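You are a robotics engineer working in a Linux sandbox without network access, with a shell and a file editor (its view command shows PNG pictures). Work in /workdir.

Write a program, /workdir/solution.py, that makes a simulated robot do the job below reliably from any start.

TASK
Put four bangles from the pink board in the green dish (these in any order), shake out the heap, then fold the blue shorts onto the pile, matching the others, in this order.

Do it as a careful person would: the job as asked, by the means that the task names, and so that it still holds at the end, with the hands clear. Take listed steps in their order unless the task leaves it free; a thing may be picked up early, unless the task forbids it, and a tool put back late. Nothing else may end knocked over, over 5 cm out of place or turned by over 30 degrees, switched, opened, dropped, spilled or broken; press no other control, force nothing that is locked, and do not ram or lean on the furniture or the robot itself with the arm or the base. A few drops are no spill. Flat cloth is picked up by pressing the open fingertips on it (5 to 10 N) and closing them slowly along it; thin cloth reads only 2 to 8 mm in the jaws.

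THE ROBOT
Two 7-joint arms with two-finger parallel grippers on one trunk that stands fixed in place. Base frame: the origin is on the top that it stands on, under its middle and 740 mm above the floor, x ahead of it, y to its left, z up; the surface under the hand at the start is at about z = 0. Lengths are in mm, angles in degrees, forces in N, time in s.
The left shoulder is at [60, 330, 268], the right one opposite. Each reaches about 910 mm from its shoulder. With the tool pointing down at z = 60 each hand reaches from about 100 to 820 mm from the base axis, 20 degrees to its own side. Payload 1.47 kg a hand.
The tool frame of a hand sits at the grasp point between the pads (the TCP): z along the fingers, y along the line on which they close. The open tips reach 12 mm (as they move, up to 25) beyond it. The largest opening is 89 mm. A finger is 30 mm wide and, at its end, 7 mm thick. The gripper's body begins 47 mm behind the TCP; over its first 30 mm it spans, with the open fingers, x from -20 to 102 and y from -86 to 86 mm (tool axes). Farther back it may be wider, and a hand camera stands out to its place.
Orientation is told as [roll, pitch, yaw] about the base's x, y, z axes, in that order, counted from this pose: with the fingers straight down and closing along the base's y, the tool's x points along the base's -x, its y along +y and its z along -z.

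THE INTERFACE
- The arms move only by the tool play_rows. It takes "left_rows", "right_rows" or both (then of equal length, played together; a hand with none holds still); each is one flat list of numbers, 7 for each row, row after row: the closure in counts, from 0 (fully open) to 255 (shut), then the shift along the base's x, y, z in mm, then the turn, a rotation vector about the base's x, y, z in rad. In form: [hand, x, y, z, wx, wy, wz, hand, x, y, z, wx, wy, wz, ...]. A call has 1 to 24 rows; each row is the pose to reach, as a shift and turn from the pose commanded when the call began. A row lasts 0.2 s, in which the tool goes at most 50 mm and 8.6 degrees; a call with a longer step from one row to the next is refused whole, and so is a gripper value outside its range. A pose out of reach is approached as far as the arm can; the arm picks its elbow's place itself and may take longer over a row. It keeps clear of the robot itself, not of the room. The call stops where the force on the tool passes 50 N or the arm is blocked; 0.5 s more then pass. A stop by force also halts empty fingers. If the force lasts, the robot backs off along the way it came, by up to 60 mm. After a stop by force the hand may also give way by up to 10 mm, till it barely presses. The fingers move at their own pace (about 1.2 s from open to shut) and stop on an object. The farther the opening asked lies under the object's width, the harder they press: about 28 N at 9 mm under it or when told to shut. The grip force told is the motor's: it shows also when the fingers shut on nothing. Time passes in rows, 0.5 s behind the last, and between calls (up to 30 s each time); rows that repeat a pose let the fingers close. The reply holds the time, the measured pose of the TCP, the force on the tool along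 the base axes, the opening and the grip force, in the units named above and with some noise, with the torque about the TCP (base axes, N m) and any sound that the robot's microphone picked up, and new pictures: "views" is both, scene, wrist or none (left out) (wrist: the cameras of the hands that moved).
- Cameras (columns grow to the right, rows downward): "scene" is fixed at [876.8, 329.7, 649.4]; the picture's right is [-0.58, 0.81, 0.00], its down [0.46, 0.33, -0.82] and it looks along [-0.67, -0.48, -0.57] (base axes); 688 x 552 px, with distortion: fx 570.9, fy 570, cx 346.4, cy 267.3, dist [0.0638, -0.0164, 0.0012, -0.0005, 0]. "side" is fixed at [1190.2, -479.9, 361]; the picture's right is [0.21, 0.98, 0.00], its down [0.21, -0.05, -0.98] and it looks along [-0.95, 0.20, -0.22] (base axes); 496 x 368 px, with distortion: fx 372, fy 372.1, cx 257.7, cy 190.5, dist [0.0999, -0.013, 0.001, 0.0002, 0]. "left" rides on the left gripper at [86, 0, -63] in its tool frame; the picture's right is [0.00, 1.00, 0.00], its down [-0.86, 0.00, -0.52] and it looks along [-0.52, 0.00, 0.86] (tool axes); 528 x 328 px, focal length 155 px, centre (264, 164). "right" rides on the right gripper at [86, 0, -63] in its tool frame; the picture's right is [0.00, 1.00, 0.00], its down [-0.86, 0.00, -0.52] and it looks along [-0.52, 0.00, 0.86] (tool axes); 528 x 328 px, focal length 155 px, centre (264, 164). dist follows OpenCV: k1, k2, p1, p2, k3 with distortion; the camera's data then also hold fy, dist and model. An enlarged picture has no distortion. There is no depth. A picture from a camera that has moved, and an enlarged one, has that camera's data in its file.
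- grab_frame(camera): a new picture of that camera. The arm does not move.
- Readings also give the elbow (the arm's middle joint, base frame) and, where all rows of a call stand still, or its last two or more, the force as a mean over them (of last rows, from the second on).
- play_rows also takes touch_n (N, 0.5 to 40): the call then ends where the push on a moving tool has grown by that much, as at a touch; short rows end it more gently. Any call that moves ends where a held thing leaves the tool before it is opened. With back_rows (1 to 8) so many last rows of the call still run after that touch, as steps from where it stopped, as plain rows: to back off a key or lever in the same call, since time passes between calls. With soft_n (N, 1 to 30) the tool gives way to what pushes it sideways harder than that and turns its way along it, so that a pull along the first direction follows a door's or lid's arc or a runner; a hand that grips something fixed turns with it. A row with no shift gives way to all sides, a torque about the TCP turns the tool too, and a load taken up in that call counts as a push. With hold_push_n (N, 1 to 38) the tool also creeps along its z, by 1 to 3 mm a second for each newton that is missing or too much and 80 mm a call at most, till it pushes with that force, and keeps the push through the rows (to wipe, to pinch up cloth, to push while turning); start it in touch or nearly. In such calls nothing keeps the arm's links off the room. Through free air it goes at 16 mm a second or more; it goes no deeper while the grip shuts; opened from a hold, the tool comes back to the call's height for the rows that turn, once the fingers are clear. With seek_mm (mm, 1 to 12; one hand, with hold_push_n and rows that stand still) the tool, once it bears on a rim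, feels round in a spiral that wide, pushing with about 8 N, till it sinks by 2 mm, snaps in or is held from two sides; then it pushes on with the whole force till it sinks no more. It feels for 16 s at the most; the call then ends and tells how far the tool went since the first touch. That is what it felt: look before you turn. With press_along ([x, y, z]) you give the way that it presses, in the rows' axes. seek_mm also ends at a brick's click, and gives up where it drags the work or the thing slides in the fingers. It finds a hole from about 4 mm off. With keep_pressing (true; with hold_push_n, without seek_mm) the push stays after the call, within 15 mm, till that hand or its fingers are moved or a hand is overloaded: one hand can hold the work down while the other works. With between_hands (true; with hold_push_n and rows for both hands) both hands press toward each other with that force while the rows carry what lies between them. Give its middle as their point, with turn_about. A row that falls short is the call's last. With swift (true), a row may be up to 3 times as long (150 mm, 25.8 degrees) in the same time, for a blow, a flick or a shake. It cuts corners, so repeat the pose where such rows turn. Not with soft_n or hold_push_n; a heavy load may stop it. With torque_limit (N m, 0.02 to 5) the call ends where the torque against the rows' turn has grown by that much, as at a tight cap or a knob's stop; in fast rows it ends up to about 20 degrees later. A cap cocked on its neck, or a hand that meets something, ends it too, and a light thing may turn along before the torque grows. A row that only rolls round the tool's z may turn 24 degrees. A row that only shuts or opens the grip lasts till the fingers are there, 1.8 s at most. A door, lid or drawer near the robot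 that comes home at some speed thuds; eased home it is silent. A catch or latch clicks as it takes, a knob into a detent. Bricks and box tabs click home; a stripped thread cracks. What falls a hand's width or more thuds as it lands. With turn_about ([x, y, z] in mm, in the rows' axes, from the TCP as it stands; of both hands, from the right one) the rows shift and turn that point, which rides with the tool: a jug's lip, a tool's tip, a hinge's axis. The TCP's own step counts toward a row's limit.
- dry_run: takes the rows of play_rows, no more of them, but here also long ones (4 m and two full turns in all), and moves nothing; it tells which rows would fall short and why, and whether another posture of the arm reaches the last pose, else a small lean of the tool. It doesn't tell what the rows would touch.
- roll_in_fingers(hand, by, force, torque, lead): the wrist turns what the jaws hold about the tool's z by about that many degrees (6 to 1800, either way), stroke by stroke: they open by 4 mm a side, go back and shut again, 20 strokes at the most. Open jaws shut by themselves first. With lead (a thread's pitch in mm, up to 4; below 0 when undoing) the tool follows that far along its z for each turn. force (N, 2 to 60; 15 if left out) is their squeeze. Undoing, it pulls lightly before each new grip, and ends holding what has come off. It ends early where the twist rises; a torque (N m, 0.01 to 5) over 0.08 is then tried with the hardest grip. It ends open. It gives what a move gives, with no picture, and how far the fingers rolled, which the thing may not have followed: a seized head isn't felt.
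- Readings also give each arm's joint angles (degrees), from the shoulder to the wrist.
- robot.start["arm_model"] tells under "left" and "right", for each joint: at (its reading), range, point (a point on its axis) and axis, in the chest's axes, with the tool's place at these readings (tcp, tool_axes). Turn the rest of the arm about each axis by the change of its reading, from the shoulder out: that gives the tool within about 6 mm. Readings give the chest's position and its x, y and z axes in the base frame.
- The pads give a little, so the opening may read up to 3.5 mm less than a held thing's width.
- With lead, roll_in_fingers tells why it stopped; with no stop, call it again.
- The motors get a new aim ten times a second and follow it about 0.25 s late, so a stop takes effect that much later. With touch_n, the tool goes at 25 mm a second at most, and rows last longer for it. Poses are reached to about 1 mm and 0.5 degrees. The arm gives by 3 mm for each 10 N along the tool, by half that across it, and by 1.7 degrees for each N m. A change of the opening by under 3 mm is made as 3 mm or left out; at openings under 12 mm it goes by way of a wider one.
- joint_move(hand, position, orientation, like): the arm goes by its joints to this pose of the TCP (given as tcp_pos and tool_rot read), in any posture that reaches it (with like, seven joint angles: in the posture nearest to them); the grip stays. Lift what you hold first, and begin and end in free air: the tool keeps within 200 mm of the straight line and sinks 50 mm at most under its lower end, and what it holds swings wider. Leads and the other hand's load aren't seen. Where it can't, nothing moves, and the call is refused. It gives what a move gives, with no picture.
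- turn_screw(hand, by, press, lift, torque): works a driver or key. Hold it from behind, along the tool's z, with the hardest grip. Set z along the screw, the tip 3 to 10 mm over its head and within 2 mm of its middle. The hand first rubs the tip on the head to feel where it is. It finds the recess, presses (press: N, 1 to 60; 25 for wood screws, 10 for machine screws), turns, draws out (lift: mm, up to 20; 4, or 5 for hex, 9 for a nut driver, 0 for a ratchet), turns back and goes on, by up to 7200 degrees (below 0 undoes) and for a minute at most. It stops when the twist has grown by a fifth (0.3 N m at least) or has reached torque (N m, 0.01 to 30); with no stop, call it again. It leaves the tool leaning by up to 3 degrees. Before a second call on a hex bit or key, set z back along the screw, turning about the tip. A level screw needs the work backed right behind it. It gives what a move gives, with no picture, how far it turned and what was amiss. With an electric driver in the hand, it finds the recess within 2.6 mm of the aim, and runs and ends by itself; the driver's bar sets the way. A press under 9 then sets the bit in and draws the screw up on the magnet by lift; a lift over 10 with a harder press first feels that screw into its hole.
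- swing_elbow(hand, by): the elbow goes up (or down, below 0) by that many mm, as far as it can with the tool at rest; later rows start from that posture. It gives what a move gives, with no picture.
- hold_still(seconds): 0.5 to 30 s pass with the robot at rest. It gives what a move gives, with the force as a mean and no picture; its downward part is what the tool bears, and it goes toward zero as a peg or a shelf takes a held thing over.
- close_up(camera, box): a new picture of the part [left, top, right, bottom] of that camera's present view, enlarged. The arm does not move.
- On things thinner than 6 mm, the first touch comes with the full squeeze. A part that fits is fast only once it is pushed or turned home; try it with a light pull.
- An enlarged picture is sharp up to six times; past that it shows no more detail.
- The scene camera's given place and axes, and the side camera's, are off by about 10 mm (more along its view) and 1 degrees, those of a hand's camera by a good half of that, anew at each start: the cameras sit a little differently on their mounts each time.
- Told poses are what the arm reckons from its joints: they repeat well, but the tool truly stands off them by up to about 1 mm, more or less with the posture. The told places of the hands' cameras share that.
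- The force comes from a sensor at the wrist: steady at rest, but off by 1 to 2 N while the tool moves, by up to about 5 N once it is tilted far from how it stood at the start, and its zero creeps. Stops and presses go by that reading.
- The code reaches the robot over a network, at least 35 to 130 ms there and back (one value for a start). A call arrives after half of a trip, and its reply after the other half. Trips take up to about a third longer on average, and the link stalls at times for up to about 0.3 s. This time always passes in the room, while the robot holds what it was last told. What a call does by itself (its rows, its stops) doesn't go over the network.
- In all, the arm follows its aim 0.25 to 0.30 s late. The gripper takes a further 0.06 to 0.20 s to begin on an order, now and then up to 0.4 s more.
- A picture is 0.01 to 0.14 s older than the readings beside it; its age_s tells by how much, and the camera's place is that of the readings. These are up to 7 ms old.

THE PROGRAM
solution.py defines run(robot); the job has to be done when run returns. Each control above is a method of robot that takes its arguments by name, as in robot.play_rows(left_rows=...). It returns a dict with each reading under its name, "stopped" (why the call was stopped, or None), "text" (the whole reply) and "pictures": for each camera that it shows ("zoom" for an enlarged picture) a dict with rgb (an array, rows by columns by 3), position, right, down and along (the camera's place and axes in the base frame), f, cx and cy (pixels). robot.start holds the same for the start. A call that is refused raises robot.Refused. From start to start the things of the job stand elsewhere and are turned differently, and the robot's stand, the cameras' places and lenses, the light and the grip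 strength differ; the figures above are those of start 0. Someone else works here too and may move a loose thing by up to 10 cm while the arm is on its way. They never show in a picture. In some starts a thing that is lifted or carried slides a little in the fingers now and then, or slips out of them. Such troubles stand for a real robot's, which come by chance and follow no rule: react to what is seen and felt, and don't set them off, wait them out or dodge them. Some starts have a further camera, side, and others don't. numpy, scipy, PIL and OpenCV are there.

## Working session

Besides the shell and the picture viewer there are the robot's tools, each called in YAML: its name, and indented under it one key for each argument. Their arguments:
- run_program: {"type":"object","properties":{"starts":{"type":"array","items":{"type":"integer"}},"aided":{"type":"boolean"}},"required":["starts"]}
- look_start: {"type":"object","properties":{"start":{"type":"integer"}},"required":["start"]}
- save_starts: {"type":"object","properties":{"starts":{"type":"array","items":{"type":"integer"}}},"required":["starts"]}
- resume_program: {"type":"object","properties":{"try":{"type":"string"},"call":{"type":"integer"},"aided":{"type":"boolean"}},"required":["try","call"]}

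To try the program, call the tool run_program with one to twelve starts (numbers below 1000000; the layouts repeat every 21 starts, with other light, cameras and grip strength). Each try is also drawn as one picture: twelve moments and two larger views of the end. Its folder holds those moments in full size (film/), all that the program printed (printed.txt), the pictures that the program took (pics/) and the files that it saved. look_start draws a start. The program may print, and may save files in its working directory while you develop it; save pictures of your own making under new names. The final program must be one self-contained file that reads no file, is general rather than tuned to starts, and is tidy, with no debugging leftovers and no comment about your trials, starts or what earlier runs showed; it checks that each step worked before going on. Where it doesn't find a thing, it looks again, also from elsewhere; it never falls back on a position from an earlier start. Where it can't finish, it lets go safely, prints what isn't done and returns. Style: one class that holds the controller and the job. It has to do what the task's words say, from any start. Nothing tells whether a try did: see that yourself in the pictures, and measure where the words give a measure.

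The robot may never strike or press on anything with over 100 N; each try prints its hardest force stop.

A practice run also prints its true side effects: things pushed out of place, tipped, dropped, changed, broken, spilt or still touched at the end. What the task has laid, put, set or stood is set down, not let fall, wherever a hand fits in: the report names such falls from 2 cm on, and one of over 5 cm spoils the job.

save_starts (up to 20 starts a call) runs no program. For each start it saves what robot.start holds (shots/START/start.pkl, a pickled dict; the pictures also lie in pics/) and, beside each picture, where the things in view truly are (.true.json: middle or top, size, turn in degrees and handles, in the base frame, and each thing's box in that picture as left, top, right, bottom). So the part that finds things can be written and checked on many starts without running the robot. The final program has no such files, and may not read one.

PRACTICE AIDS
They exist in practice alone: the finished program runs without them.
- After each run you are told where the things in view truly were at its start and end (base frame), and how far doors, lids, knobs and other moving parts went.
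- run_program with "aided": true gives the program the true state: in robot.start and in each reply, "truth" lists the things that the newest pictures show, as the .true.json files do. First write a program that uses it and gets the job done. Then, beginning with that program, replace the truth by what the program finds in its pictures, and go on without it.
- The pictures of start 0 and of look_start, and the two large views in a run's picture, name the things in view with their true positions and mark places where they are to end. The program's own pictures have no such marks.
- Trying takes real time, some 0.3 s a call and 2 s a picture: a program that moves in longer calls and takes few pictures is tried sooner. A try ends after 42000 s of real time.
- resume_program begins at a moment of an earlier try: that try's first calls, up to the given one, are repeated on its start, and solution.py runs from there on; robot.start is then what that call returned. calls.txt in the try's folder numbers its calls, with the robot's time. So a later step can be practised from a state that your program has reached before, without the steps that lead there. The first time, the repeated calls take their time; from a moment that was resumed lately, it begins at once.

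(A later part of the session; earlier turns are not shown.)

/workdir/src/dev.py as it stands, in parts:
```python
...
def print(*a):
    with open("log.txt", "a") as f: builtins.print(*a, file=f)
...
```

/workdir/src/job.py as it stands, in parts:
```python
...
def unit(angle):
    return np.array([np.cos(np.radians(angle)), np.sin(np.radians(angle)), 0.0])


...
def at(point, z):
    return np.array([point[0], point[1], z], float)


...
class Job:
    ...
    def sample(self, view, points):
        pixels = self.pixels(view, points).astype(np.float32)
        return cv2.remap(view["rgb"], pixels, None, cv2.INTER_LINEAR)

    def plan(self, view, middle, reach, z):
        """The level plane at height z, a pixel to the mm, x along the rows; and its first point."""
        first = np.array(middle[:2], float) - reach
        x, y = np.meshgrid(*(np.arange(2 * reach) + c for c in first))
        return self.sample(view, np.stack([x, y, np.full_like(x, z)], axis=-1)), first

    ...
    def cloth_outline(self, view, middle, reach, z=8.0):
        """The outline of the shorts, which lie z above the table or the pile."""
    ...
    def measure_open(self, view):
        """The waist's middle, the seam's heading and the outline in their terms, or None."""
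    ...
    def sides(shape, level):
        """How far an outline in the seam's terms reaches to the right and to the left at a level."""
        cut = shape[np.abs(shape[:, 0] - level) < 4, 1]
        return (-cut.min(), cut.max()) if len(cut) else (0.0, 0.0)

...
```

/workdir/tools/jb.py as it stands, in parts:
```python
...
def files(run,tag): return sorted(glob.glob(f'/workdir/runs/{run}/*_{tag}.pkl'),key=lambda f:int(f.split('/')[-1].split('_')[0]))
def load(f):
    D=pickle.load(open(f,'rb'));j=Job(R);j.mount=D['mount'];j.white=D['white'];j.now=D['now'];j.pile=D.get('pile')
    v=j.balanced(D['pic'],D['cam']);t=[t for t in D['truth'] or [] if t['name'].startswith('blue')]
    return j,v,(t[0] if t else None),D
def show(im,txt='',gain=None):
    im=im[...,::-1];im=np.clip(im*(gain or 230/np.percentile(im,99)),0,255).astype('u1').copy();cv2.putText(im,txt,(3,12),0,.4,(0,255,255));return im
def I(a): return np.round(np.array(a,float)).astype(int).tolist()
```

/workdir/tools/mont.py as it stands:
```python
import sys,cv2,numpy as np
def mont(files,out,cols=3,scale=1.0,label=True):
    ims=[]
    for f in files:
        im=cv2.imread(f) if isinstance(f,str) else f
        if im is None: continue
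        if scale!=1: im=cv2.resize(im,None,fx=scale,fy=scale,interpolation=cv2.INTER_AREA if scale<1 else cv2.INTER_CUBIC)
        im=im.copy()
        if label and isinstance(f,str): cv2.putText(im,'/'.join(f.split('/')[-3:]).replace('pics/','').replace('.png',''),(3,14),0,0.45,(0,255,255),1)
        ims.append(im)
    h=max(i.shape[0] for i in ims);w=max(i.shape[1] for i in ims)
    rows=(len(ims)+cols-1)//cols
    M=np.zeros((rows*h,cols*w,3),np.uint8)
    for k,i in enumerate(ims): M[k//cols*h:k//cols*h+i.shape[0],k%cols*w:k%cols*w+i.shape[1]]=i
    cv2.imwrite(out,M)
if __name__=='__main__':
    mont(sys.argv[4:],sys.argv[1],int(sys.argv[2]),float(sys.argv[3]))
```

```bash
cd /workdir && sed -n 520,1041p src/job.py
```

```text
    @staticmethod
    def sides(shape, level):
        """How far an outline in the seam's terms reaches to the right and to the left at a level."""
        cut = shape[np.abs(shape[:, 0] - level) < 4, 1]
        return (-cut.min(), cut.max()) if len(cut) else (0.0, 0.0)

    @staticmethod
    def between_legs(shape, lowest):
        """The lowest level at which the fingers span the gap between the legs; its middle and width."""
        contour = shape.astype(np.float32)
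        for level in np.arange(lowest, RISE, -10):
            bare = [across for across in range(-70, 71)
                    if cv2.pointPolygonTest(contour, (float(level), across), False) < 0]
            if len(bare) < 68:
                return level, np.mean(bare or [0]), len(bare)
        raise RuntimeError("the legs lie too far apart")

    def measure_halved(self, view):
        """Where the cross fold meets the middle fold, that fold's heading and the width, or None."""
        outline = self.cloth_outline(view, (380, -330), 400, z=15.0)
        if outline is None:
            return None
        rear = np.percentile(outline[:, 0], 3)
        cuts = [outline[np.abs(outline[:, 0] - rear - s) < 3] for s in range(40, 290, 20)]
        if min(len(cut) for cut in cuts) < 2:
            return None
        edge = np.array([cut[cut[:, 1].argmin()] for cut in cuts])
        angle = np.degrees(np.arctan(np.polyfit(edge[:, 0], edge[:, 1], 1)[0]))
        relative = outline - edge.mean(axis=0)
        along, across = relative @ unit(angle), relative @ unit(angle + 90)
        on_waist = (along < -60) & (across > 25) & (across < WAIST / 2 - 35)
        if on_waist.sum() < 50:
            return None
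        fold = np.median(along[on_waist]) + PILE_LENGTH
        cut, band = (across[np.abs(along - s) < 8] for s in (fold, fold - PILE_LENGTH + 30))
        if min(len(cut), len(band)) < 2 or not (220 < np.ptp(cut) < 320 and 120 < np.ptp(band) < 235):
            return None
        return edge.mean(axis=0) + fold * unit(angle) + cut.min() * unit(angle + 90), angle, np.ptp(cut)

    def measure_folded(self, view):
        """How far the shorts reach beyond the pile's front, rear, right and left edges, or None."""
        corner, angle = self.pile
        image, first = self.plan(view, corner, 450, PILE_TOP + 10)
        outline = self.border(self.denim(image), 4000)
        if outline is None:
            return None
        along, across = self.in_seam_terms(np.insert(outline + first, 2, 0, axis=1), corner, angle).T
        return np.array([along.max(), -PILE_LENGTH - along.min(), -across.min(), across.max() - PILE_WIDTH])

    # The bangles

    def survey(self, first):
        """Look over the board from several places; give the bangles that lie outside the dish."""
        places = [((420, -270), 300, 150), ((370, 30), 380, 190), ((480, -50), 220, 260)]
        views = [self.overlook(*place) for place in places]
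        if first:
            self.calibrate(views)
        self.locate_pile(views)
        sighted = [dish for dish in (self.find_dish(view, (450, -80), 400) for view in views) if dish]
        if not sighted:
            raise RuntimeError("the dish is not in sight")
        self.dish = sighted[0]
        self.inspect_dish()
        loose = []
        for view in views:
            for ring in self.find_rings(view, (380, -200), 450):
                if not self.in_dish(ring) and all(apart(ring, other) > 35 for other in loose):
                    loose.append(ring)
        return loose

    def locate_pile(self, views):
        sighted = [pile for pile in (self.find_pile(view, (260, 0), 340) for view in views) if pile]
        if sighted:
            self.pile = tuple(np.median(part, axis=0) for part in zip(*sighted))

    def in_dish(self, point):
        middle, angle = self.dish
        return max(abs((point - middle) @ unit(angle + a)) for a in (0, 90)) < DISH_SIDE / 2

    def in_corner(self, point):
        """Whether a bangle lies in the dish and leaves room there for the others."""
        return self.in_dish(point) and apart(point, self.dish[0]) > 25

    def inspect_dish(self):
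        """Look at the dish from right above it, and note where bangles lie in it."""
        for height in (170, 300):
            spin = wrap(heading(self.dish[0][:2] - SHOULDER["right"]) + 180, 180)
            view = self.overlook(self.dish[0], height, spin, size=1.8 * height)
            dish = self.find_dish(view, self.dish[0], 220)
            if dish:
                self.dish = dish
                self.stored = [ring - dish[0] for ring in self.find_rings(view, dish[0], 120)
                               if self.in_dish(ring)]
                return
        raise RuntimeError("the dish is not where it was")

    def clearance(self, point, rings):
        """The distance from a point to the nearest thing on the board."""
        boxes = [(*self.dish, [DISH_SIDE / 2, DISH_SIDE / 2])]
        if self.pile:
            corner, angle = self.pile
            middle = corner - PILE_LENGTH / 2 * unit(angle) + PILE_WIDTH / 2 * unit(angle + 90)
            boxes.append((middle, angle, [PILE_LENGTH / 2 + 12, PILE_WIDTH / 2 + 12]))
        gaps = [apart(point, ring) - RING_RADIUS - 3 for ring in rings]
        for middle, angle, half in boxes:
            local = np.abs([(point - middle) @ unit(angle + a) for a in (0, 90)])
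            gaps.append(np.linalg.norm(np.maximum(local - half, 0)))
        return min(gaps)

    def take_bangle(self, ring, rings, side, spin):
        """Pinch a bangle's wall; side is where the hand is to be of it once it is turned to spin."""
        for _ in range(3):
            others = [other for other in rings if apart(other, ring) > 35]
            bearing = heading(ring[:2] - SHOULDER["right"])
            turn = max((t for t in range(-180, 180, 15) if 25 < spin + t - bearing < 335),
                       key=lambda t: min(self.clearance(ring + 50 * unit(side + t), others), 34) - abs(t) / 40)
            self.opening["right"] = 30.0
            self.travel("right", at(ring + RING_RADIUS * unit(side + turn), 105), spin + turn)
            rings = [seen for seen in self.find_rings(self.view("right"), ring, 170) if not self.in_corner(seen)]
            expected, ring = ring, min(rings, key=lambda seen: apart(seen, ring), default=None)
            if ring is None:
                return False
            if apart(ring, expected) < 12:
                break
        else:
            return False
        wall = ring + RING_RADIUS * unit(side + turn)
        self.move("right", at(wall, 56), step=30)
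        self.move("right", at(wall, 16), step=10, touch_n=3)
        if self.position("right")[2] < 38:
            self.shift("right", 7 * UP)
            self.jaws(["right"], 0.0)
        self.move("right", at(wall, 80), step=30)
        return self.holds("right")

    def set_bangle(self, cell, spin):
        """Set the held bangle down in the corner of the dish that lies at heading cell."""
        for _ in range(3):
            middle, angle = self.dish
            turn = wrap(angle + 45 - cell, 0, 90)
            place = middle + (46 - RING_RADIUS) * unit(cell + turn)
            self.follow(self.turning_way("right", at(place, 80), spin + turn, tool(spin + turn)), rest=1)
            self.require_hold("right")
            dish = self.find_dish(self.view("right"), middle, 220)
            if not dish:
                self.shift("right", 130 * UP, rest=1)
                dish = self.find_dish(self.view("right"), middle, 260)
                self.shift("right", -130 * UP)
            if not dish or apart(dish[0], middle) < 9:
                break
            self.dish = dish
        for nudge in (0, -5, 5, 0):
            spot = place + nudge * unit(cell + turn)
            self.move("right", at(spot, 70))
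            self.move("right", at(spot, 24), step=7, touch_n=3)
            if self.position("right")[2] < 48:
                break
        self.jaws(["right"], 20.0)
        self.move("right", at(spot, 100), step=40)

    def store_bangles(self):
        loose = self.survey(first=True)
        for count in range(4 * BANGLES):
            if not loose:
                if len(self.stored) >= BANGLES:
                    return
                loose = self.survey(first=False)
                continue
            stored = [self.dish[0] + offset for offset in self.stored]
            astray = [ring for ring in stored if not self.in_corner(ring) and count < 2 * BANGLES]
            ring = astray[0] if astray else loose.pop(int(np.argmin([apart(ring, self.dish[0]) for ring in loose])))
            cell = max((self.dish[1] + a for a in (45, 135, -45, -135)), key=lambda a: min(
                [apart(self.dish[0] + 46 * unit(a), other) for other in stored if other is not ring] + [55]))
            spin = wrap(cell - 90, 215, 180)
            try:
                if self.take_bangle(ring, loose, cell + 180, spin):
                    self.set_bangle(cell, spin)
                    self.inspect_dish()
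            except RuntimeError as trouble:
                print("with a bangle:", trouble)
                self.release("right")
        raise RuntimeError(f"only {len(self.stored)} bangles are in the dish")

    # The shorts

    def find_shorts(self):
        """A view of the shorts from right above them, and their outline in it."""
        for middle in ((230, -640), (400, -400), (350, -50)):
            outline = self.cloth_outline(self.overlook(middle, 420), middle, 450)
            if outline is not None:
                middle = (outline.min(axis=0) + outline.max(axis=0)) / 2
                size = np.ptp(outline, axis=0).max() + 120
                view = self.overlook(middle, np.clip(size - 80, 260, 440), size=size)
                outline = self.cloth_outline(view, middle, 420)
            if outline is not None:
                return view, outline
        raise RuntimeError("the shorts are not in sight")

    def within_reach(self, point):
        """Whether the right hand can pinch at a point without meeting anything else."""
        return (205 < apart(point, SHOULDER["right"]) < 700 and -100 < point[0] < TABLE_FRONT - 25
                and self.clearance(point, []) > 25)

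    def corner_grips(self, view, outline, least):
        """The places and spins for pinching what may be an end of the waistband, best first."""
        grips = []
        for likeness, tip, along, down in self.waist_corners(view, outline):
            spot = tip + (1 + BITE / 2) * along + 22 * down
            bearing = heading(spot[:2] - SHOULDER["right"])
            spin = np.clip(wrap(heading(along) + 90, bearing + 180), bearing + 10, bearing + 350)
            if likeness > least and self.within_reach(spot):
                grips.append((np.cross(down, along)[2] < 0, spot, spin))
        return [grip[1:] for grip in sorted(grips, key=lambda grip: grip[0])]

    def pick_corner(self):
        """Pinch an end of the waistband with the right hand, if one shows; tell whether it did."""
        for spot, spin in self.corner_grips(*self.find_shorts(), least=0.6)[:3]:
            for _ in range(3):
                self.travel("right", at(spot, 150), spin)
                view = self.view("right", at(spot, 0), 300)
                outline = self.cloth_outline(view, spot, 200)
                grips = [] if outline is None else self.corner_grips(view, outline, least=0.9)
                if not grips:
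                    break
                expected, (spot, spin) = spot, grips[0]
                if apart(spot, expected) < 15:
                    self.pinch({"right": (spot, tool(spin))}, BITE, 20, inward=6 * unit(spin - 90))
                    return True
        return False

    def pick_anywhere(self):
        """Pinch the shorts with the right hand, near their farthest tip if that is within reach."""
        outline = self.find_shorts()[1]
        middle = outline.mean(axis=0)
        contour = outline[:, :2].astype(np.float32)
        spots = [middle + share * (point - middle) for point in outline[::15] for share in (0.85, 0.6)]
        spots = [spot for spot in spots if self.within_reach(spot)
                 and cv2.pointPolygonTest(contour, spot[:2].tolist(), True) > 20]
        spot = max(spots, key=lambda spot: apart(spot, middle), default=middle)
        spin = heading(spot[:2] - SHOULDER["right"]) + 150
        self.travel("right", at(spot, 220), spin)
        self.pinch({"right": (spot, tool(spin))}, 50.0, 50)

    def hang(self, spin):
        """Lift the shorts with the right hand until they hang clear, and turn them to spin."""
        if self.position("right")[2] < 300:
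            self.shift("right", 125 * UP + 30 * self.rotation("right")[:, 0])
        self.follow(self.turning_way("right", HANGER, spin, tool(spin, 25, 0)), step=40)
        self.now = self.robot.hold_still(seconds=2.5)
        self.require_hold("right")

    def look_for_free_corner(self):
        self.opening["left"] = OPEN
        views = []
        for place, lean, toward in (((560, -245, 220), 100, -100), ((480, -180, 220), 100, -100),
                                    ((380, -170, 220), 100, -90)):
            self.move("left", place, tool(toward + 180, lean, toward), rest=1)
            views.append(self.view("left"))
        return self.find_free_corner(views)

    def take_free_corner(self):
        """Sight the waistband's other end from the side, turn it toward the left hand and take it."""
        untried = [105.0, 155.0, 205.0, 255.0, 305.0, 55.0, 5.0]
        spin = untried.pop(0)
        for _ in range(11):
            self.hang(spin)
            corner = self.look_for_free_corner()
            if corner is None:
                if not untried:
                    break
                spin = untried.pop(0)
                continue
            top = self.position("right")
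            outward = wrap(heading(corner - top), 150)
            if abs(outward - 150) > 26:
                spin = np.clip(wrap(spin + 150 - outward, 180), 40, 325)
                continue
            self.hang(max(spin + 110 - outward, 0))
            corner = at(top + apart(corner, top) * unit(110), corner[2])
            ahead = unit(-78)
            self.follow([{"left": (corner + s * ahead + z * UP, tool(102, 108, -78))}
                         for s, z in ((-75, -30), (15, -30), (15, 9))], step=30, rest=1)
            self.jaws(["left"], 5.0, 0.0)
            if self.holds("left"):
                return
            self.jaws(["left"], OPEN)
            self.shift("left", -120 * ahead)
        raise RuntimeError("the waistband's other end was not caught")

    def stretch_and_shake(self):
        """Draw the waistband taut between the hands and shake the shorts out."""
        self.follow([{"left": ((420, -280, 530), tool(90, 50, -90)),
                      "right": ((420, -590, 530), tool(180, 30, -30))}], step=40)
        while self.force("right")[1] - self.force("left")[1] < 5:
            self.require_hold(*HANDS)
            if self.span() > WAIST + 30:
                raise RuntimeError("the hands do not hold the waistband's ends")
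            self.shift("right", np.array([0, -12, 0]))
        if self.span() < WAIST - 70:
            raise RuntimeError("the hands do not hold the waistband's ends")
        poses = self.poses(HANDS)
        self.play([{hand: (p + [x, 0, z], r) for hand, (p, r) in poses.items()}
                   for x, z in ((30, 0), (-30, -40), (30, 0), (-30, -40), (0, 0), (0, 0))], swift=True)
        self.require_hold(*HANDS)

    def span(self):
        return float(np.linalg.norm(self.position("left") - self.position("right")))

    def lay_open(self):
        """Hang the shorts beyond the table's edge and draw them over it, waist first, past the dish."""
        angle = np.clip((self.dish[0][1] - 50) / 7, -7, -2)
        span = self.span() - 4
        end = np.array([188.0, -488.0, 0.0])

        def line(ahead, z, turned, left, right):
            middle = at(end + ahead * unit(angle) + span / 2 * unit(angle + 90), z)
            across = span / 2 * unit(turned + 90)
            return {"left": (middle + across, tool(*left)), "right": (middle - across, tool(*right))}

        out = (110, 65, -50), (180, 35, -20)
        self.follow([line(462, 500, 0, *out)], step=40, rest=2)
        self.require_hold(*HANDS)
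        last = line(0, 42, angle, (90, 18, -70), (180 + angle, 15, 165))
        if self.clearance(last["left"][0], []) < 45:
            last["left"][0][2] += PILE_TOP
        self.follow([line(482, 200, 0, *out), line(255, 130, angle, (100, 38, -65), (185, 10, 0)), last],
                    step=40)
        self.require_hold(*HANDS)
        self.jaws(HANDS, 50.0)
        self.follow([{"left": (self.position("left") + [10, 45, 130], None),
                      "right": (self.position("right") + [50, -20, 150], None)}])
        self.stand_by()

    def stand_by(self):
        self.opening["left"] = OPEN
        self.travel("left", (350, 130, 280), 150, rest=0)

    def halve(self, waist, angle, shape):
        """Lift the shorts by the waistband's middle and both legs' inner seams, and lay them halved."""
        level, middle, gap = self.between_legs(shape, min(RISE + 115, TABLE_FRONT - 24 - waist[0]))
        legs = waist + level * unit(angle) + middle * unit(angle + 90)
        right, left = self.sides(shape, 40)
        band = (waist + max(30, 228 - waist[0]) * unit(angle)
                + np.clip((left - right) / 2 + 5, 0, 25) * unit(angle + 90))
        rotation = tool(180 + angle)
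        self.opening.update(left=70.0, right=88.0)
        self.travel("right", at(legs, 130), 180 + angle, rest=0)
        self.close_gap(legs, rotation, gap)
        self.shift("right", 80 * UP)
        self.by_joints("right", (330, -660, 250), 180, rotation)
        self.move("left", at(band + [30, 120, 0], 130), rotation)
        self.pinch({"left": (band, rotation)}, 70.0)
        self.move("left", at(band, 40), tool(180 + angle, 24, angle - 90), step=20)
        self.move("right", at(legs, 130))
        self.pinch({"right": (legs, rotation)}, 88.0)
        length = apart(band, legs)

        def ridge(y, z, turned, left, right):
            point = np.array([232.0, y, z])
            return {"left": (point, tool(180 + turned, left, turned - 90)),
                    "right": (point + length * unit(turned), tool(180 + turned, right, turned + 90))}

        self.follow([ridge(band[1] + 30, 180, angle, 25, 0), ridge(-170, 370, 0, 20, 0)], step=30, rest=2)
        self.require_hold(*HANDS)
        self.follow([ridge(-90, 310, 0, 15, 0), ridge(-215, 165, -3, 20, 15), ridge(-355, 62, -6, 30, 40)], step=25)
        self.require_hold(*HANDS)
        self.jaws(HANDS, 30.0)
        self.follow([{"left": (self.position("left") + [0, 35, 45], None),
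                      "right": (self.position("right") + [0, -50, 40], None)},
                     {"left": (self.position("left") + [30, 200, 120], None),
                      "right": (self.position("right") + [0, -60, 200], None)}], step=30)
        self.stand_by()

    def touch(self, hand, point, rotation=None):
        """Lower a hand onto a point until it feels something."""
        self.move(hand, at(point, 56 + self.ground(point)), rotation, step=40)
        if not self.move(hand, at(point, 4), step=10, touch_n=4):
            raise RuntimeError(f"the {hand} hand felt no cloth")

    def close_gap(self, point, rotation, gap):
        """Draw the two legs together with a stroke of the right hand's fingers."""
        self.touch("right", point, rotation)
        self.jaws(["right"], max(80 - gap, 16), hold_push_n=6, press_along=[0, 0, -1])
        self.jaws(["right"], self.opening["right"] + 4)
        self.move("right", at(point, 70))
        self.opening["right"] = 88.0

    def slide_aside(self, fold, angle, width):
        """Press on the halved shorts and slide them off the board, on which a pinch misses layers."""
        self.opening["right"] = 80.0
        spot = fold - 25 * unit(angle) + 28 * unit(angle + 90)
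        self.travel("right", at(spot, 120), 90 + angle, rest=0)
        self.touch("right", spot)
        self.move("right", at((415, -500), self.position("right")[2]), tool(90), step=15,
                  hold_push_n=6, press_along=[0, 0, -1])
        self.jaws(["right"], OPEN)
        self.shift("right", 100 * UP)

    def fold_onto_pile(self, fold, angle, width):
        """Lift the halved shorts by the line of the cross fold and lay them on the pile."""
        inset, skew = 25.0, -2.0
        start = fold - 10 * unit(angle) + inset * unit(angle + 90)
        angle += skew
        spots = {"left": start + (width - inset - 48) * unit(angle + 90), "right": start}
        turns = {"left": tool(90 + angle, 22, angle - 90), "right": tool(90 + angle)}
        self.opening.update(left=85.0, right=85.0)
        self.travel("right", at(start, 160), 90 + angle, rest=0)
        self.move("left", at(spots["left"], 130), turns["left"])
        self.pinch({hand: (spot, turns[hand]) for hand, spot in spots.items()}, 85.0)
        span = self.span() - 3

        def line(point, z, turned, lean):
            leant = tool(90 + turned, lean, 180 + turned)
            return {"left": (at(point + span * unit(turned + 90), z), leant), "right": (at(point, z), leant)}

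        self.follow([line(start + [-30, 60, 0], 130, angle, 0), line((350, -300, 0), 355, angle, 0)], step=35)
        self.require_hold(*HANDS)
        corner, angle = self.pile
        ahead, turned = unit(angle), angle + skew
        front = corner + (inset + 9) * unit(angle + 90) - 14 * ahead
        rear = front - (PILE_LENGTH - 42) * ahead
        self.follow([line(rear + 110 * ahead, 360, turned, 25)], step=35)
        self.follow([line(rear, 340, turned, 50)], step=20, rest=5)
        self.require_hold(*HANDS)
        self.follow([line(rear, 291, turned, 50), line(front - 68 * ahead, 105, turned, 55),
                     line(front, 70, turned, 55)], step=25, rest=1)
        self.jaws(HANDS, 36.0)
        self.follow([{hand: (self.position(hand) + s * ahead + z * UP, None) for hand in HANDS}
                     for s, z in ((55, 25), (60, 140))], step=20)
        self.travel("left", (330, 330, 380), 60, rest=0)

    def look_at_pile(self):
        corner, angle = self.pile or (np.array([380.0, -130.0, 0.0]), 0.0)
        return self.overlook(corner - 120 * unit(angle) + 140 * unit(angle + 90), 380, size=620)

    def put_down(self):
        """Lay out on the table what a hand still holds up of the shorts, and let go."""
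        raised = [hand for hand in HANDS if self.holds(hand) and self.position(hand)[2] > 110]
        for hand in HANDS:
            if hand not in raised[-1:]:
                self.jaws([hand], 50.0)
                self.move(hand, at(self.position(hand), max(self.position(hand)[2], 200)))
        if raised == ["left"]:
            self.travel("right", (380, -720, 300), 150)
            self.follow([{"left": (place, tool(90, lean, -90))} for place, lean in
                         (((480, -300, 560), 60), ((540, -400, 420), 55), ((300, -330, 90), 35))], step=40)
        else:
            self.stand_by()
        if "right" in raised:
            self.follow(self.turning_way("right", at(self.position("right"), 540), 150, tool(150, 22, -30)), step=40)
            self.follow([{"right": ((270, -720, 520), tool(150, 30, -60))},
                         {"right": ((500, -400, 70), tool(150))}], step=40)
        for hand in raised[-1:]:
            self.jaws([hand], 50.0)
            self.shift(hand, 150 * UP)
        self.stand_by()

    def shake_out(self):
        """Find an end of the waistband, laying the shorts out anew till one shows, and shake them."""
        for _ in range(8):
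            if any(self.pick_corner() for _ in range(2)):
                self.take_free_corner()
                self.stretch_and_shake()
                return
            self.pick_anywhere()
            self.shift("right", 200 * UP)
            self.put_down()
        raise RuntimeError("no end of the waistband shows")

    def look_open(self):
        lying = self.measure_open(self.overlook((390, -340), 420, size=800))
        if lying is None:
            raise RuntimeError("the shorts do not lie open")
        return lying

    def look_halved(self):
        halved = self.measure_halved(self.overlook((390, -370), 380, size=640))
        if halved is None:
            raise RuntimeError("the halves do not lie together")
        return halved

    def fold_once(self):
        self.shake_out()
        self.lay_open()
        self.halve(*self.look_open())
        self.slide_aside(*self.look_halved())
        self.fold_onto_pile(*self.look_halved())
        edges = self.measure_folded(self.look_at_pile())
        if edges is None or np.abs([*edges, edges[:2].sum(), edges[2:].sum()]).max() > 30:
            raise RuntimeError("the fold does not match the pile")

    def fold_shorts(self):
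        if self.pile is None:
            self.locate_pile([self.look_at_pile()])
        if self.pile is None:
            raise RuntimeError("the pile is not in sight")
        for _ in range(self.attempts):
            try:
                return self.fold_once()
            except (RuntimeError, self.robot.Refused) as trouble:
                print("with the shorts:", trouble)
                self.put_down()
        raise RuntimeError("the shorts are not folded onto the pile")

    # The whole job

    def release(self, hand):
        """Lower what a hand holds until it rests, let go and rise."""
        if self.holds(hand):
            self.move(hand, at(self.position(hand), 30), step=10, touch_n=3)
        self.jaws([hand], 30.0)
        self.move(hand, at(self.position(hand), max(self.position(hand)[2], 140)))

    def run(self):
        self.view("left")
        self.travel("left", (330, 330, 380), 60, rest=0)
        self.store_bangles()
        print(self.fold_shorts())


def run(robot):
    Job(robot).run()
```

```bash
cd /workdir && cat src/dev.py src/x.py tools/mk.sh tools/ed.py tools/jb.py tools/seq.py tools/lg.py; nproc; ls tools
```

```text
# ---- development shim ----
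import builtins, pickle, time, traceback
def I(a): return np.round(np.array(a, float)).astype(int).tolist()
def print(*a):
    with open("log.txt", "a") as f: builtins.print(*a, file=f)
def which(robot):
    if "scene" not in (robot.start.get("pictures") or {}): return -1
    key = robot.start["pictures"]["scene"]["position"]
    T = {0:(876,329),1:(1043,-297),2:(858,-542),3:(752,-605),4:(780,-446),5:(755,334),6:(687,-925),7:(804,-461),8:(1015,-163),9:(879,-343),10:(1001,-700),11:(1215,164),12:(847,240),13:(881,134),14:(1028,-487),15:(1040,-2),16:(857,87),17:(858,238),18:(1154,-987),19:(846,264)}
    return min(T, key=lambda k: abs(T[k][0] - key[0]) + abs(T[k][1] - key[1]))

class Spy:
    def __init__(s, robot): s.r = robot; s.start = robot.start; s.Refused = robot.Refused; s.truth = {}; s.n = 0; s.tag = ""; s.calls = 0; s.job = None; s.learn(robot.start)
    def learn(s, r):
        T = r.get("truth") or []
        for name in {t["name"] for t in T}: s.truth[name] = [t for t in T if t["name"] == name]
    def __getattr__(s, name):
        def call(**kw):
            r = getattr(s.r, name)(**kw); s.calls += 1
            if name in ("grab_frame", "close_up"):
                s.learn(r); s.n += 1
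                pic = next(iter(r["pictures"].values()))
                pickle.dump({"pic": pic, "truth": r.get("truth"), "cam": kw["camera"], "mount": s.job.mount, "white": s.job.white, "now": {k: v for k, v in s.job.now.items() if k not in ("pictures", "truth")}, "pile": s.job.pile}, open("%02d_%s.pkl" % (s.n, s.tag), "wb"))
            elif name == "joint_move": print("  joint_move", kw["hand"], I(s.job.now[kw["hand"] + "_joint angles"]), "->", I(r[kw["hand"] + "_joint angles"]), r["stopped"])
            elif r.get("stopped") and "changed by" not in r["stopped"]: print("  STOP", r["stopped"][:120])
            return r
        return call

class Dev(Job):
    def __init__(s, robot):
        super().__init__(Spy(robot)); s.robot.job = s; s.v = which(robot)
    def T(s, name):
        for k, v in s.robot.truth.items():
            if k.startswith(name): return v
    def say(s, tag, hands=HANDS):
        L = s.now
        print(tag, "#%d t=%.0f" % (s.robot.calls, L["time"]), *["| %s p%s f%s g%.1f/%.0f q%s" % (h[0], I(L[h + "_tcp_pos"]), I(L[h + "_force"]), L[h + "_finger_gap"], L[h + "_grasp_force"], I(L[h + "_joint angles"])) for h in hands])
    def show(s, tag, snap=None):
        if snap: s.robot.grab_frame(camera=snap)
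        t = s.T("blue")
        if t: t = t[0]; print("  ", tag, "own", I(t["own_corners"]), "neck", I(t["neck"]), "open", t["lies_open"], "top", t["top_z"], "box", I(t["corners"]))
    def jaws(s, hands, *o, **k):
        if s.robot.tag in ("take_bangle", "set_bangle"): print("   jaws", o, "at", I(s.position("right")), s.gap("right"))
        elif o[-1] > 0: s.say("  opening", hands)
        super().jaws(hands, *o, **k)
        if o[-1] == 0 and s.robot.tag != "take_bangle": s.say("  shut", hands)
    def calibrate(s, views):
        t = time.process_time(); super().calibrate(views); print("  mount", s.mount["right"].round(1), "cpu %.1f" % (time.process_time() - t))
    def survey(s, first):
        r = super().survey(first)
        if s.T("bangle"):
            B = [np.array(t["centre"]) for t in s.robot.start["truth"] if t["name"] == "bangle"]
            P = s.T("folded cream")[0]; pc = np.array(P["centre"]) + 140 * unit(P["yaw"] - 90) - 159.5 * unit(P["yaw"])
            print("  rings err", [I(min((x - b for b in B), key=np.linalg.norm)[:2]) for x in r], "pile err", s.pile and (I((s.pile[0] - pc)[:2]), round(s.pile[1] - P["yaw"] + 90, 1)))
        else: print("  rings", I(r), "pile", s.pile)
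        return r
    def inspect_dish(s):
        super().inspect_dish()
        print("  dish", I(s.dish[0][:2] - (s.T("green")[0]["centre"][:2] if s.T("green") else 0)), "stored", [I(r[:2]) for r in s.stored])
    def waist_corners(s, view, outline):
        r = super().waist_corners(view, outline); W = np.array(s.T("blue")[0]["own_corners"][3]) if s.T("blue") else 0
        print("  corners", [(round(float(c[0]), 2), I((c[1] - W)[:2]), round(heading(c[3]))) for c in r[:2]]); return r
    def find_free_corner(s, views):
        r = super().find_free_corner(views)
        print("  W2", r is not None and I(r), "true", s.T("blue") and s.T("blue")[0]["own_corners"][2]); return r
    def measure_open(s, view):
        r = super().measure_open(view); print("  open", r and (I(r[0]), round(r[1], 1), [I(s.sides(r[2], l)) for l in (40, 335)])); s.show("flat"); return r
    def measure_halved(s, view):
        r = super().measure_halved(view); print("  halved", r and (I(r[0]), I(r[1:]))); s.show("halved"); return r
    def measure_folded(s, view):
        r = super().measure_folded(view); print("  folded", r is not None and I(r), "pile", I(s.pile[0]), round(s.pile[1], 1)); s.show("end", "scene"); return r

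def traced(name):
    inner = getattr(Dev, name)
    def f(s, *a, **k):
        old, s.robot.tag = s.robot.tag, name
        try: return inner(s, *a, **k)
        finally:
            if name not in ("take_bangle", "set_bangle", "survey"): s.say(name)
            s.robot.tag = old
    setattr(Dev, name, f)
for name in "survey take_bangle set_bangle store_bangles pick_corner pick_anywhere put_down fold_once take_free_corner stretch_and_shake lay_open close_gap halve slide_aside fold_onto_pile fold_shorts".split(): traced(name)

def run(robot):
    job = Exp(robot)
    try: job.run()
    except Exception: print("END", traceback.format_exc()[-600:] if "RuntimeError" not in traceback.format_exc() else traceback.format_exc().splitlines()[-1])

import os, glob, json
class Exp(Dev):
    attempts = 1
    def recall(s, run):
        """State of an earlier try from its last picture; variant from the queue."""
        fs = sorted(glob.glob("/workdir/runs/%s/*.pkl" % run), key=os.path.getmtime)
        D = pickle.load(open(fs[-1], "rb")); s.mount = D["mount"]; s.white = D["white"]; s.pile = D["pile"]
        t = [t for t in json.load(open(glob.glob("/workdir/shots/%d/pics/*scene*.true.json" % (s.start % 21))[0]))["things"] if t["name"].startswith("green")][0]
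        s.dish = (at(t["centre"], 30), wrap(t["yaw"], 0, 90))
        for h in HANDS: s.opening[h] = 0.0 if s.now[h + "_grasp_force"] > 2 else s.gap(h)
    def snap(s, *cams):
        for c in cams: s.robot.grab_frame(camera=c)
    def require_hold(s, *hands):
        if s.robot.tag in ("fold_onto_pile", "halve"): s.say("  carry"); s.show("carry", "scene")
        super().require_hold(*hands)
    def put_down(s): pass
    def close_gap(s, p, r, gap):
        print("  gap", gap, I(p)); super().close_gap(p, r, gap)
    def run(s):
        here = os.getcwd().split("/")[-1]; s.n = int(here[:3]); s.start = int(here.split("start")[1])
        if s.now["time"] < 1: return super().run()
#!/bin/sh
cd /workdir; cat src/job.py src/dev.py src/x.py > solution.py; python3 -c "import solution"
import re
s=open('/workdir/src/job.py').read()
def sub(a,b):
    global s
    assert s.count(a)==1,(s.count(a),a); s=s.replace(a,b)
def method(name,new):
    global s
    m=re.search(r'    def '+name+r'\(.*?(?=\n    def |\n    @|\n    # |\n\ndef run)',s,re.S); assert m,name
    s=s[:m.start()]+(new.strip('\n')+'\n' if new else '')+s[m.end()+(0 if new else 1):]
def save(): open('/workdir/src/job.py','w').write(s)
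import sys,glob,pickle,cv2,numpy as np
sys.path[:0]=['/workdir/tools','/workdir/src']
from mont import mont
import job as J
from job import *
class R: start={}
def files(run,tag): return sorted(glob.glob(f'/workdir/runs/{run}/*_{tag}.pkl'),key=lambda f:int(f.split('/')[-1].split('_')[0]))
def load(f):
    D=pickle.load(open(f,'rb'));j=Job(R);j.mount=D['mount'];j.white=D['white'];j.now=D['now'];j.pile=D.get('pile')
    v=j.balanced(D['pic'],D['cam']);t=[t for t in D['truth'] or [] if t['name'].startswith('blue')]
    return j,v,(t[0] if t else None),D
def show(im,txt='',gain=None):
    im=im[...,::-1];im=np.clip(im*(gain or 230/np.percentile(im,99)),0,255).astype('u1').copy();cv2.putText(im,txt,(3,12),0,.4,(0,255,255));return im
def I(a): return np.round(np.array(a,float)).astype(int).tolist()
import sys;sys.path[:0]=['/workdir/tools']
from jb import *
# seq.py scale run_start[:i,j,..] ... : top views of the right camera's pictures (last of each pair), one row for each try
sc=float(sys.argv[1]);rows=[]
for a in sys.argv[2:]:
    R,_,sel=a.partition(':');R=R.replace('_','_start')
    fs=sorted(glob.glob(f'/workdir/runs/{R}/*.pkl'),key=lambda f:int(f.split('/')[-1].split('_')[0]))
    fs=[f for f in fs if f.split('_',2)[-1][:-4] in ('fold_once','smooth','x')]
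    L=[load(f) for f in fs];L=[l for l in L if l[3]['cam']=='right']
    L=[l for k,l in enumerate(L) if k==len(L)-1 or np.abs(L[k+1][1]['origin']-l[1]['origin']).max()>2 or L[k+1][3]['now']['time']!=l[3]['now']['time']]
    if sel: L=[L[int(k)] for k in sel.split(',') if -len(L)<=int(k)<len(L)]
    row=[]
    for j,v,t,D in L:
        c,ang=j.pile;on=v['origin'][0]<330
        if on: mid,half,z=c-140*unit(ang)+150*unit(ang+90),200,52
        else:
            o=j.cloth_outline(v,(400,-330),450);mid=(o.min(0)+o.max(0))/2;half=int(np.ptp(o,axis=0).max()/2+20);z=10
        im,first=j.plan(v,mid,half,z);im=show(im)
        if on:
            P=np.array([c,c-280*unit(ang),c-280*unit(ang)+319*unit(ang+90),c+319*unit(ang+90)])[:,:2]-first
            cv2.polylines(im,[P.astype(np.int32)],True,(0,255,0),1)
        im=np.ascontiguousarray(im.transpose(1,0,2)[::-1,::-1]);im=cv2.resize(im,(int(660*sc),)*2,interpolation=cv2.INTER_AREA)
        cv2.putText(im,a.split(':')[0],(3,14),0,.5,(0,255,255));row.append(im)
    rows.append(row)
n=max(map(len,rows));blank=np.zeros((int(660*sc),)*2+(3,),'u1')
cols=n*max(1,int(1500/(660*sc*n)))
mont([im for r in rows for im in r+[blank]*(n-len(r))],'/workdir/tmp/a.png',min(cols,n*len(rows)))
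import sys,re
# usage: lg.py run pattern start...
run,pat=sys.argv[1:3]
import glob
starts=sys.argv[3:] or sorted((d.split('start')[1] for d in glob.glob(f'/workdir/runs/{run}_start*')),key=int)
for s in starts:
    print('==',s)
    for l in open(f'/workdir/runs/{run}_start{s}/log.txt'):
        if re.search(pat,l): print(re.sub(r'np\.float64|\.0\b','',l.rstrip()).replace(', ',',')[:200])
2
ed.py
edges.py
jb.py
kin.py
last.py
lg.py
mk.sh
mont.py
ortho.py
pk.py
seq.py
stages.py
state.py
tab.py
top.py
```

```bash
cd /workdir && python3 tools/lg.py 042 . 0 1 4 6 13 | grep -v -E "jaws|dish|mount|rings" | cut -c1-210
```

```text
== 0
  joint_move right [-59,-28,22,118,10,89,140] -> [26,-40,0,142,-12,70,59] None
  joint_move right [26,-40,0,142,-12,70,59] -> [55,-17,5,113,-10,76,52] None
  joint_move right [60,-8,-36,128,9,51,-62] -> [45,7,0,122,0,36,0] None
store_bangles #90 t=101 | l p[330,329,380] f[0,0,0] g88.8/0 q[22,-40,-13,125,-8,94,-109] | r p[439,53,170] f[0,0,0] g88.8/0 q[28,8,18,122,-4,36,3]
  joint_move right [2,-56,-42,113,-27,100,-37] -> [-73,-29,-6,114,10,92,-78] None
  corners [(1.81,[-10,4],-52),(0.39,[278,-15],157)]
  corners [(1.99,[-8,7],-56),(-2.82,[15,14],-14)]
  shut #102 t=123 | r p[86,-624,29] f[1,0,7] g8.1/13 q[-88,-6,3,165,1,21,-30]
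pick_corner #102 t=123 | l p[330,329,380] f[0,0,-1] g88.8/0 q[22,-40,-13,125,-8,94,-109] | r p[86,-624,29] f[1,0,7] g8.1/13 q[-88,-6,3,165,1,21,-30]
  W2 [338,-379,291] true [335,-372,284]
  shut #115 t=150 | l p[391,-348,301] f[-1,0,0] g6/13 q[49,34,12,101,157,64,-170]
take_free_corner #115 t=150 | l p[391,-348,301] f[-1,0,0] g6/13 q[49,34,12,101,157,64,-170] | r p[421,-420,630] f[0,0,-3] g7.1/10 q[-88,-25,35,70,36,110,84]
stretch_and_shake #118 t=156 | l p[419,-281,529] f[0,-3,-2] g5.3/28 q[51,24,0,56,33,60,-44] | r p[420,-601,530] f[-1,4,-1] g7.1/11 q[-68,-23,20,99,17,74,-48]
  opening #120 t=164 | l p[199,-172,86] f[1,-1,-1] g5.3/28 q[102,15,-26,133,15,15,-26] | r p[188,-488,43] f[1,2,0] g7.1/10 q[-82,-26,45,171,17,43,-54]
  joint_move left [105,-10,-32,135,-11,36,-10] -> [35,-24,-1,132,0,72,5] None
lay_open #124 t=171 | l p[350,130,280] f[0,0,0] g88.8/0 q[36,-24,-1,132,0,72,4] | r p[238,-509,191] f[0,0,0] g49.9/0 q[-80,-38,36,150,13,75,-55]
  joint_move right [-80,-38,36,150,13,75,-55] -> [-2,-50,0,128,0,88,-2] None
  open None
   flat own [[633,-532,17],[585,-24,12],[147,-141,20],[172,-497,7]] neck [160,-318,2] open 0.88 top 54 box [[637,-537,4],[579,-15,22],[147,-141,20],[168,-501,10]]
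fold_once #128 t=174 | l p[350,130,280] f[0,0,0] g88.8/0 q[35,-24,-1,132,0,72,4] | r p[322,-340,419] f[0,0,0] g88.8/0 q[-2,-50,0,128,0,88,-2]
with the shorts: the shorts do not lie open
fold_shorts #128 t=174 | l p[350,130,280] f[0,0,0] g88.8/0 q[35,-24,-1,132,0,72,4] | r p[322,-340,419] f[0,0,0] g88.8/0 q[-2,-50,0,128,0,88,-2]
END RuntimeError: the shorts are not folded onto the pile
== 1
  joint_move right [-69,-21,45,120,15,75,150] -> [26,-40,-1,142,-13,70,59] None
  joint_move right [26,-40,0,142,-12,70,59] -> [55,-18,4,113,-9,76,51] None
  joint_move right [59,-8,-35,128,9,51,-61] -> [25,14,26,115,-10,39,7] None
  joint_move right [25,14,26,115,-10,38,7] -> [36,22,2,109,-1,49,84] None
  joint_move right [30,14,20,115,-8,38,6] -> [24,18,19,117,-8,46,-12] None
  joint_move right [29,14,22,115,-8,38,6] -> [26,26,0,103,0,51,71] None
store_bangles #93 t=115 | l p[330,329,380] f[0,0,0] g88.8/0 q[25,-41,-15,125,-10,94,-107] | r p[427,104,170] f[0,0,0] g88.8/0 q[30,14,21,115,-8,38,5]
  joint_move right [30,14,21,115,-8,38,5] -> [-72,-30,-7,114,10,92,-78] None
  corners [(1.6,[-10,2],-49),(-1.73,[280,2],160)]
  corners [(1.45,[-11,6],-53),(-2.43,[3,16],5)]
  shut #105 t=136 | r p[133,-653,29] f[1,1,7] g8.5/12 q[-81,0,4,158,1,22,-25]
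pick_corner #105 t=136 | l p[330,329,380] f[0,0,0] g88.8/0 q[25,-41,-15,125,-10,94,-107] | r p[133,-653,29] f[1,1,7] g8.5/12 q[-81,0,4,158,1,22,-25]
  STOP stopped in row 16 (right hand): the held thing left the tool; the commanded pose is now the measured one
take_free_corner #107 t=141 | l p[330,329,380] f[0,0,0] g88.8/0 q[25,-41,-15,125,-10,94,-107] | r p[420,-420,630] f[0,0,0] g0/21 q[-72,-22,29,71,28,106,45]
fold_once #107 t=141 | l p[330,329,380] f[0,0,0] g88.8/0 q[25,-41,-15,125,-10,94,-107] | r p[420,-420,630] f[0,0,0] g0/21 q[-72,-22,29,71,28,106,45]
with the shorts: stopped in row 16 (right hand): the held thing left the tool; the commanded pose is now the measured one
fold_shorts #107 t=141 | l p[330,329,380] f[0,0,0] g88.8/0 q[25,-41,-15,125,-10,94,-107] | r p[420,-420,630] f[0,0,0] g0/21 q[-72,-22,29,71,28,106,45]
END RuntimeError: the shorts are not folded onto the pile
== 4
  joint_move right [-54,-28,29,123,13,81,151] -> [26,-40,-1,142,-13,70,59] None
  joint_move right [26,-40,0,142,-13,70,59] -> [55,-18,5,113,-10,76,52] None
  joint_move right [59,-8,-35,128,9,51,-61] -> [26,17,27,112,-12,39,8] None
  joint_move right [26,17,27,112,-12,39,8] -> [62,16,-19,119,8,46,34] None
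store_bangles #91 t=105 | l p[330,330,379] f[0,0,0] g88.9/0 q[21,-40,-13,125,-8,94,-110] | r p[424,125,170] f[0,0,0] g88.9/0 q[48,16,4,112,-2,39,1]
  joint_move right [17,-68,-40,111,-38,108,-24] -> [-73,-30,-6,114,11,92,-78] None
  corners [(2.04,[-8,2],-52),(0.18,[281,-16],158)]
  corners [(1.91,[-6,4],-55),(-2.89,[15,12],-9)]
  shut #103 t=122 | r p[15,-601,29] f[1,-1,6] g7.3/25 q[-92,-10,-8,169,-4,21,-42]
pick_corner #103 t=122 | l p[330,330,379] f[0,0,0] g88.9/0 q[21,-40,-13,125,-8,94,-110] | r p[15,-601,29] f[1,-1,6] g7.3/25 q[-92,-10,-8,169,-4,21,-42]
  W2 False true [470,-374,269]
  W2 False true [420,-378,268]
  W2 False true [389,-431,268]
  W2 False true [393,-460,266]
  W2 False true [439,-514,277]
take_free_corner #145 t=182 | l p[380,-170,220] f[0,0,0] g88.9/0 q[35,22,5,131,129,81,-161] | r p[419,-419,628] f[0,0,-3] g6.3/23 q[-27,16,43,22,-28,138,-44]
fold_once #145 t=182 | l p[380,-170,220] f[0,0,0] g88.9/0 q[35,22,5,131,129,81,-161] | r p[419,-419,628] f[0,0,-3] g6.3/23 q[-27,16,43,22,-28,138,-44]
with the shorts: a pose is out of reach
fold_shorts #145 t=182 | l p[380,-170,220] f[0,0,0] g88.9/0 q[35,22,5,131,129,81,-161] | r p[419,-419,628] f[0,0,-3] g6.3/23 q[-27,16,43,22,-28,138,-44]
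END RuntimeError: the shorts are not folded onto the pile
== 6
  joint_move right [-49,-33,22,125,12,87,149] -> [26,-40,0,142,-12,70,59] None
  joint_move right [26,-40,0,142,-12,70,59] -> [56,-18,4,113,-10,76,51] None
  joint_move right [60,-8,-36,128,9,51,-62] -> [27,17,24,112,-11,39,7] None
  joint_move right [27,17,24,112,-10,39,7] -> [36,34,2,91,-1,55,80] None
store_bangles #91 t=108 | l p[331,329,380] f[0,0,0] g88.7/0 q[10,-39,-6,125,-4,94,-115] | r p[436,119,170] f[0,0,0] g88.7/0 q[25,18,27,110,-13,40,9]
  joint_move right [25,18,27,110,-13,40,9] -> [-73,-30,-6,114,11,92,-78] None
  corners [(2.02,[-10,0],-30),(-0.31,[267,91],178)]
  joint_move right [-75,-15,-25,114,8,82,-101] -> [-99,-11,-3,142,-1,49,-71] None
  corners [(1.81,[-10,3],-34),(-2.94,[14,15],-1)]
  shut #104 t=128 | r p[-20,-701,29] f[0,0,7] g8.8/10 q[-97,7,-5,148,1,24,-69]
pick_corner #104 t=128 | l p[331,330,380] f[0,0,0] g88.7/0 q[10,-39,-6,125,-4,94,-115] | r p[-20,-701,29] f[0,0,7] g8.8/10 q[-97,7,-5,148,1,24,-69]
  W2 [333,-373,303] true [327,-381,287]
  shut #117 t=160 | l p[388,-342,312] f[1,-2,-1] g7.2/7 q[40,34,22,102,155,61,-173]
take_free_corner #117 t=160 | l p[388,-342,312] f[1,-2,-1] g7.2/7 q[40,34,22,102,155,61,-173] | r p[420,-420,630] f[0,0,-3] g7.6/6 q[-100,-29,37,69,44,114,77]
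  STOP stopped in row 12 (right hand): the held thing left the tool; the commanded pose is now the measured one
stretch_and_shake #118 t=162 | l p[412,-297,472] f[1,0,-3] g6.5/6 q[43,15,16,86,54,29,-69] | r p[420,-545,556] f[0,0,0] g0/21 q[-86,-27,33,90,25,89,-17]
fold_once #118 t=162 | l p[412,-297,472] f[1,0,-3] g6.5/6 q[43,15,16,86,54,29,-69] | r p[420,-545,556] f[0,0,0] g0/21 q[-86,-27,33,90,25,89,-17]
with the shorts: stopped in row 12 (right hand): the held thing left the tool; the commanded pose is now the measured one
fold_shorts #118 t=162 | l p[412,-297,472] f[1,0,-3] g6.5/6 q[43,15,16,86,54,29,-69] | r p[420,-545,556] f[0,0,0] g0/21 q[-86,-27,33,90,25,89,-17]
END RuntimeError: the shorts are not folded onto the pile
== 13
  joint_move right [-1,-43,20,142,4,69,43] -> [55,-18,4,113,-10,76,51] None
  joint_move right [60,-8,-36,128,9,50,-61] -> [30,11,21,119,-6,37,4] None
  joint_move right [30,11,21,119,-6,37,4] -> [61,13,-22,124,7,44,28] None
  joint_move right [64,43,-20,79,16,61,79] -> [19,13,32,118,-11,38,8] None
  joint_move right [19,13,32,118,-11,38,7] -> [34,32,1,94,0,54,-18] None
store_bangles #96 t=112 | l p[331,329,380] f[-1,0,0] g88.8/0 q[10,-39,-6,125,-4,94,-115] | r p[415,95,169] f[0,0,0] g88.8/0 q[42,11,8,118,-2,37,2]
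  joint_move right [13,-64,-41,112,-35,106,-28] -> [-72,-30,-7,114,10,92,-78] None
  corners [(2.16,[-8,1],-40),(-1.34,[99,-182],43)]
  joint_move right [-77,-33,-17,129,5,83,-92] -> [-49,-48,-47,158,-37,64,-26] None
  joint_move right [-49,-48,-47,158,-37,64,-26] -> [-49,-48,-47,158,-37,64,-26] None
  corners [(2.12,[-9,4],-43),(-1.72,[1,16],20)]
  shut #110 t=132 | r p[25,-604,29] f[1,1,7] g7.6/25 q[-38,-21,-71,166,-44,28,-25]
pick_corner #110 t=132 | l p[331,330,380] f[-1,0,0] g88.8/0 q[10,-39,-6,125,-4,94,-115] | r p[25,-604,29] f[1,1,7] g7.6/25 q[-38,-21,-71,166,-44,28,-25]
  W2 False true [474,-341,273]
  W2 False true [411,-361,268]
  W2 False true [371,-404,267]
  W2 False true [373,-476,270]
  W2 False true [434,-534,283]
take_free_corner #152 t=192 | l p[380,-169,221] f[-1,0,0] g88.8/0 q[22,23,18,131,127,78,-163] | r p[420,-420,629] f[0,0,-4] g6.4/21 q[-8,14,-4,23,-5,135,-54]
fold_once #152 t=192 | l p[380,-169,221] f[-1,0,0] g88.8/0 q[22,23,18,131,127,78,-163] | r p[420,-420,629] f[0,0,-4] g6.4/21 q[-8,14,-4,23,-5,135,-54]
with the shorts: a pose is out of reach
fold_shorts #152 t=192 | l p[380,-169,221] f[-1,0,0] g88.8/0 q[22,23,18,131,127,78,-163] | r p[420,-420,629] f[0,0,-4] g6.4/21 q[-8,14,-4,23,-5,135,-54]
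END RuntimeError: the shorts are not folded onto the pile
```

```bash
cd /workdir && cat > tmp/t0.py <<'E'
import sys;sys.path[:0]=['/workdir/tools']
from jb import *
for st in (0,2,3,8,11,12,14,18):
    fs=files(f'042_start{st}','fold_once')
    j,v,t,D=load(fs[1])
    outline = j.cloth_outline(v, (380, -380), 450)
    rear = np.percentile(outline[:, 0], 8)
    cut = outline[np.abs(outline[:, 0] - rear - 70) < 5, 1]
    waist=np.array([rear, (cut.min() + cut.max()) / 2, 0])
    levels, offsets = np.arange(50.0, 250.0, 2), np.arange(-64.0, 64.0)
    res=[]
    for angle in range(-22, 23):
        points = at(waist, 4) + levels[:, None, None] * unit(angle) + offsets[:, None] * unit(angle + 90)
        light = np.log(cv2.blur(j.sample(v, points).sum(axis=2), (1, 5)) + 0.05)
        darkness = np.minimum(light[:, :-8], light[:, 8:]) - light[:, 4:-4]
        score = np.clip(darkness, -0.02, 0.03).mean(axis=0)
        res.append((round(float(score.max()),4),angle,offsets[4+score.argmax()]))
    res.sort(reverse=True)
    r=j.measure_open(v)
    print(st,I(waist),res[:2],'med',res[22][0], r and (I(r[0]),r[1],I(j.sides(r[2],40)),I(j.sides(r[2],335))))
    if st==0:
        im,first=j.plan(v,(400,-330),330,4);im=show(im)
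        cv2.polylines(im,[(outline[:,:2]-first).astype(np.int32)],True,(0,255,0),1)
        cv2.imwrite('tmp/a.png',np.ascontiguousarray(im.transpose(1,0,2)[::-1,::-1]))
E
python3 tmp/t0.py
```

```text
0 [155, -519, 0] [(0.0055, -17, np.float64(22.0)), (0.0053, -15, np.float64(17.0))] med -0.0008 None
2 [175, -331, 0] [(0.03, 2, np.float64(1.0)), (0.03, 1, np.float64(3.0))] med -0.0004 ([182, -328, 0], 1, [192, 177], [287, 264])
3 [157, -322, 0] [(0.028, 5, np.float64(-13.0)), (0.028, 4, np.float64(-10.0))] med -0.001 ([164, -334, 0], 5, [185, 205], [285, 254])
8 [163, -328, 0] [(0.03, 4, np.float64(4.0)), (0.0266, 5, np.float64(2.0))] med 0.0001 ([169, -323, 0], 4, [199, 178], [286, 255])
11 [166, -323, 0] [(0.0255, 1, np.float64(-6.0)), (0.0254, 2, np.float64(-9.0))] med -0.0003 ([170, -329, 0], 1, [185, 193], [273, 288])
12 [174, -334, 0] [(0.0296, 2, np.float64(7.0)), (0.0279, 1, np.float64(9.0))] med -0.0021 ([179, -327, 0], 2, [196, 174], [285, 220])
14 [157, -325, 0] [(0.0296, 6, np.float64(-7.0)), (0.0268, 5, np.float64(-5.0))] med -0.0001 ([163, -331, 0], 6, [194, 179], [291, 260])
18 [157, -319, 0] [(0.03, 6, np.float64(-15.0)), (0.0298, 5, np.float64(-12.0))] med -0.0019 ([164, -334, 0], 6, [190, 181], [288, 281])
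```

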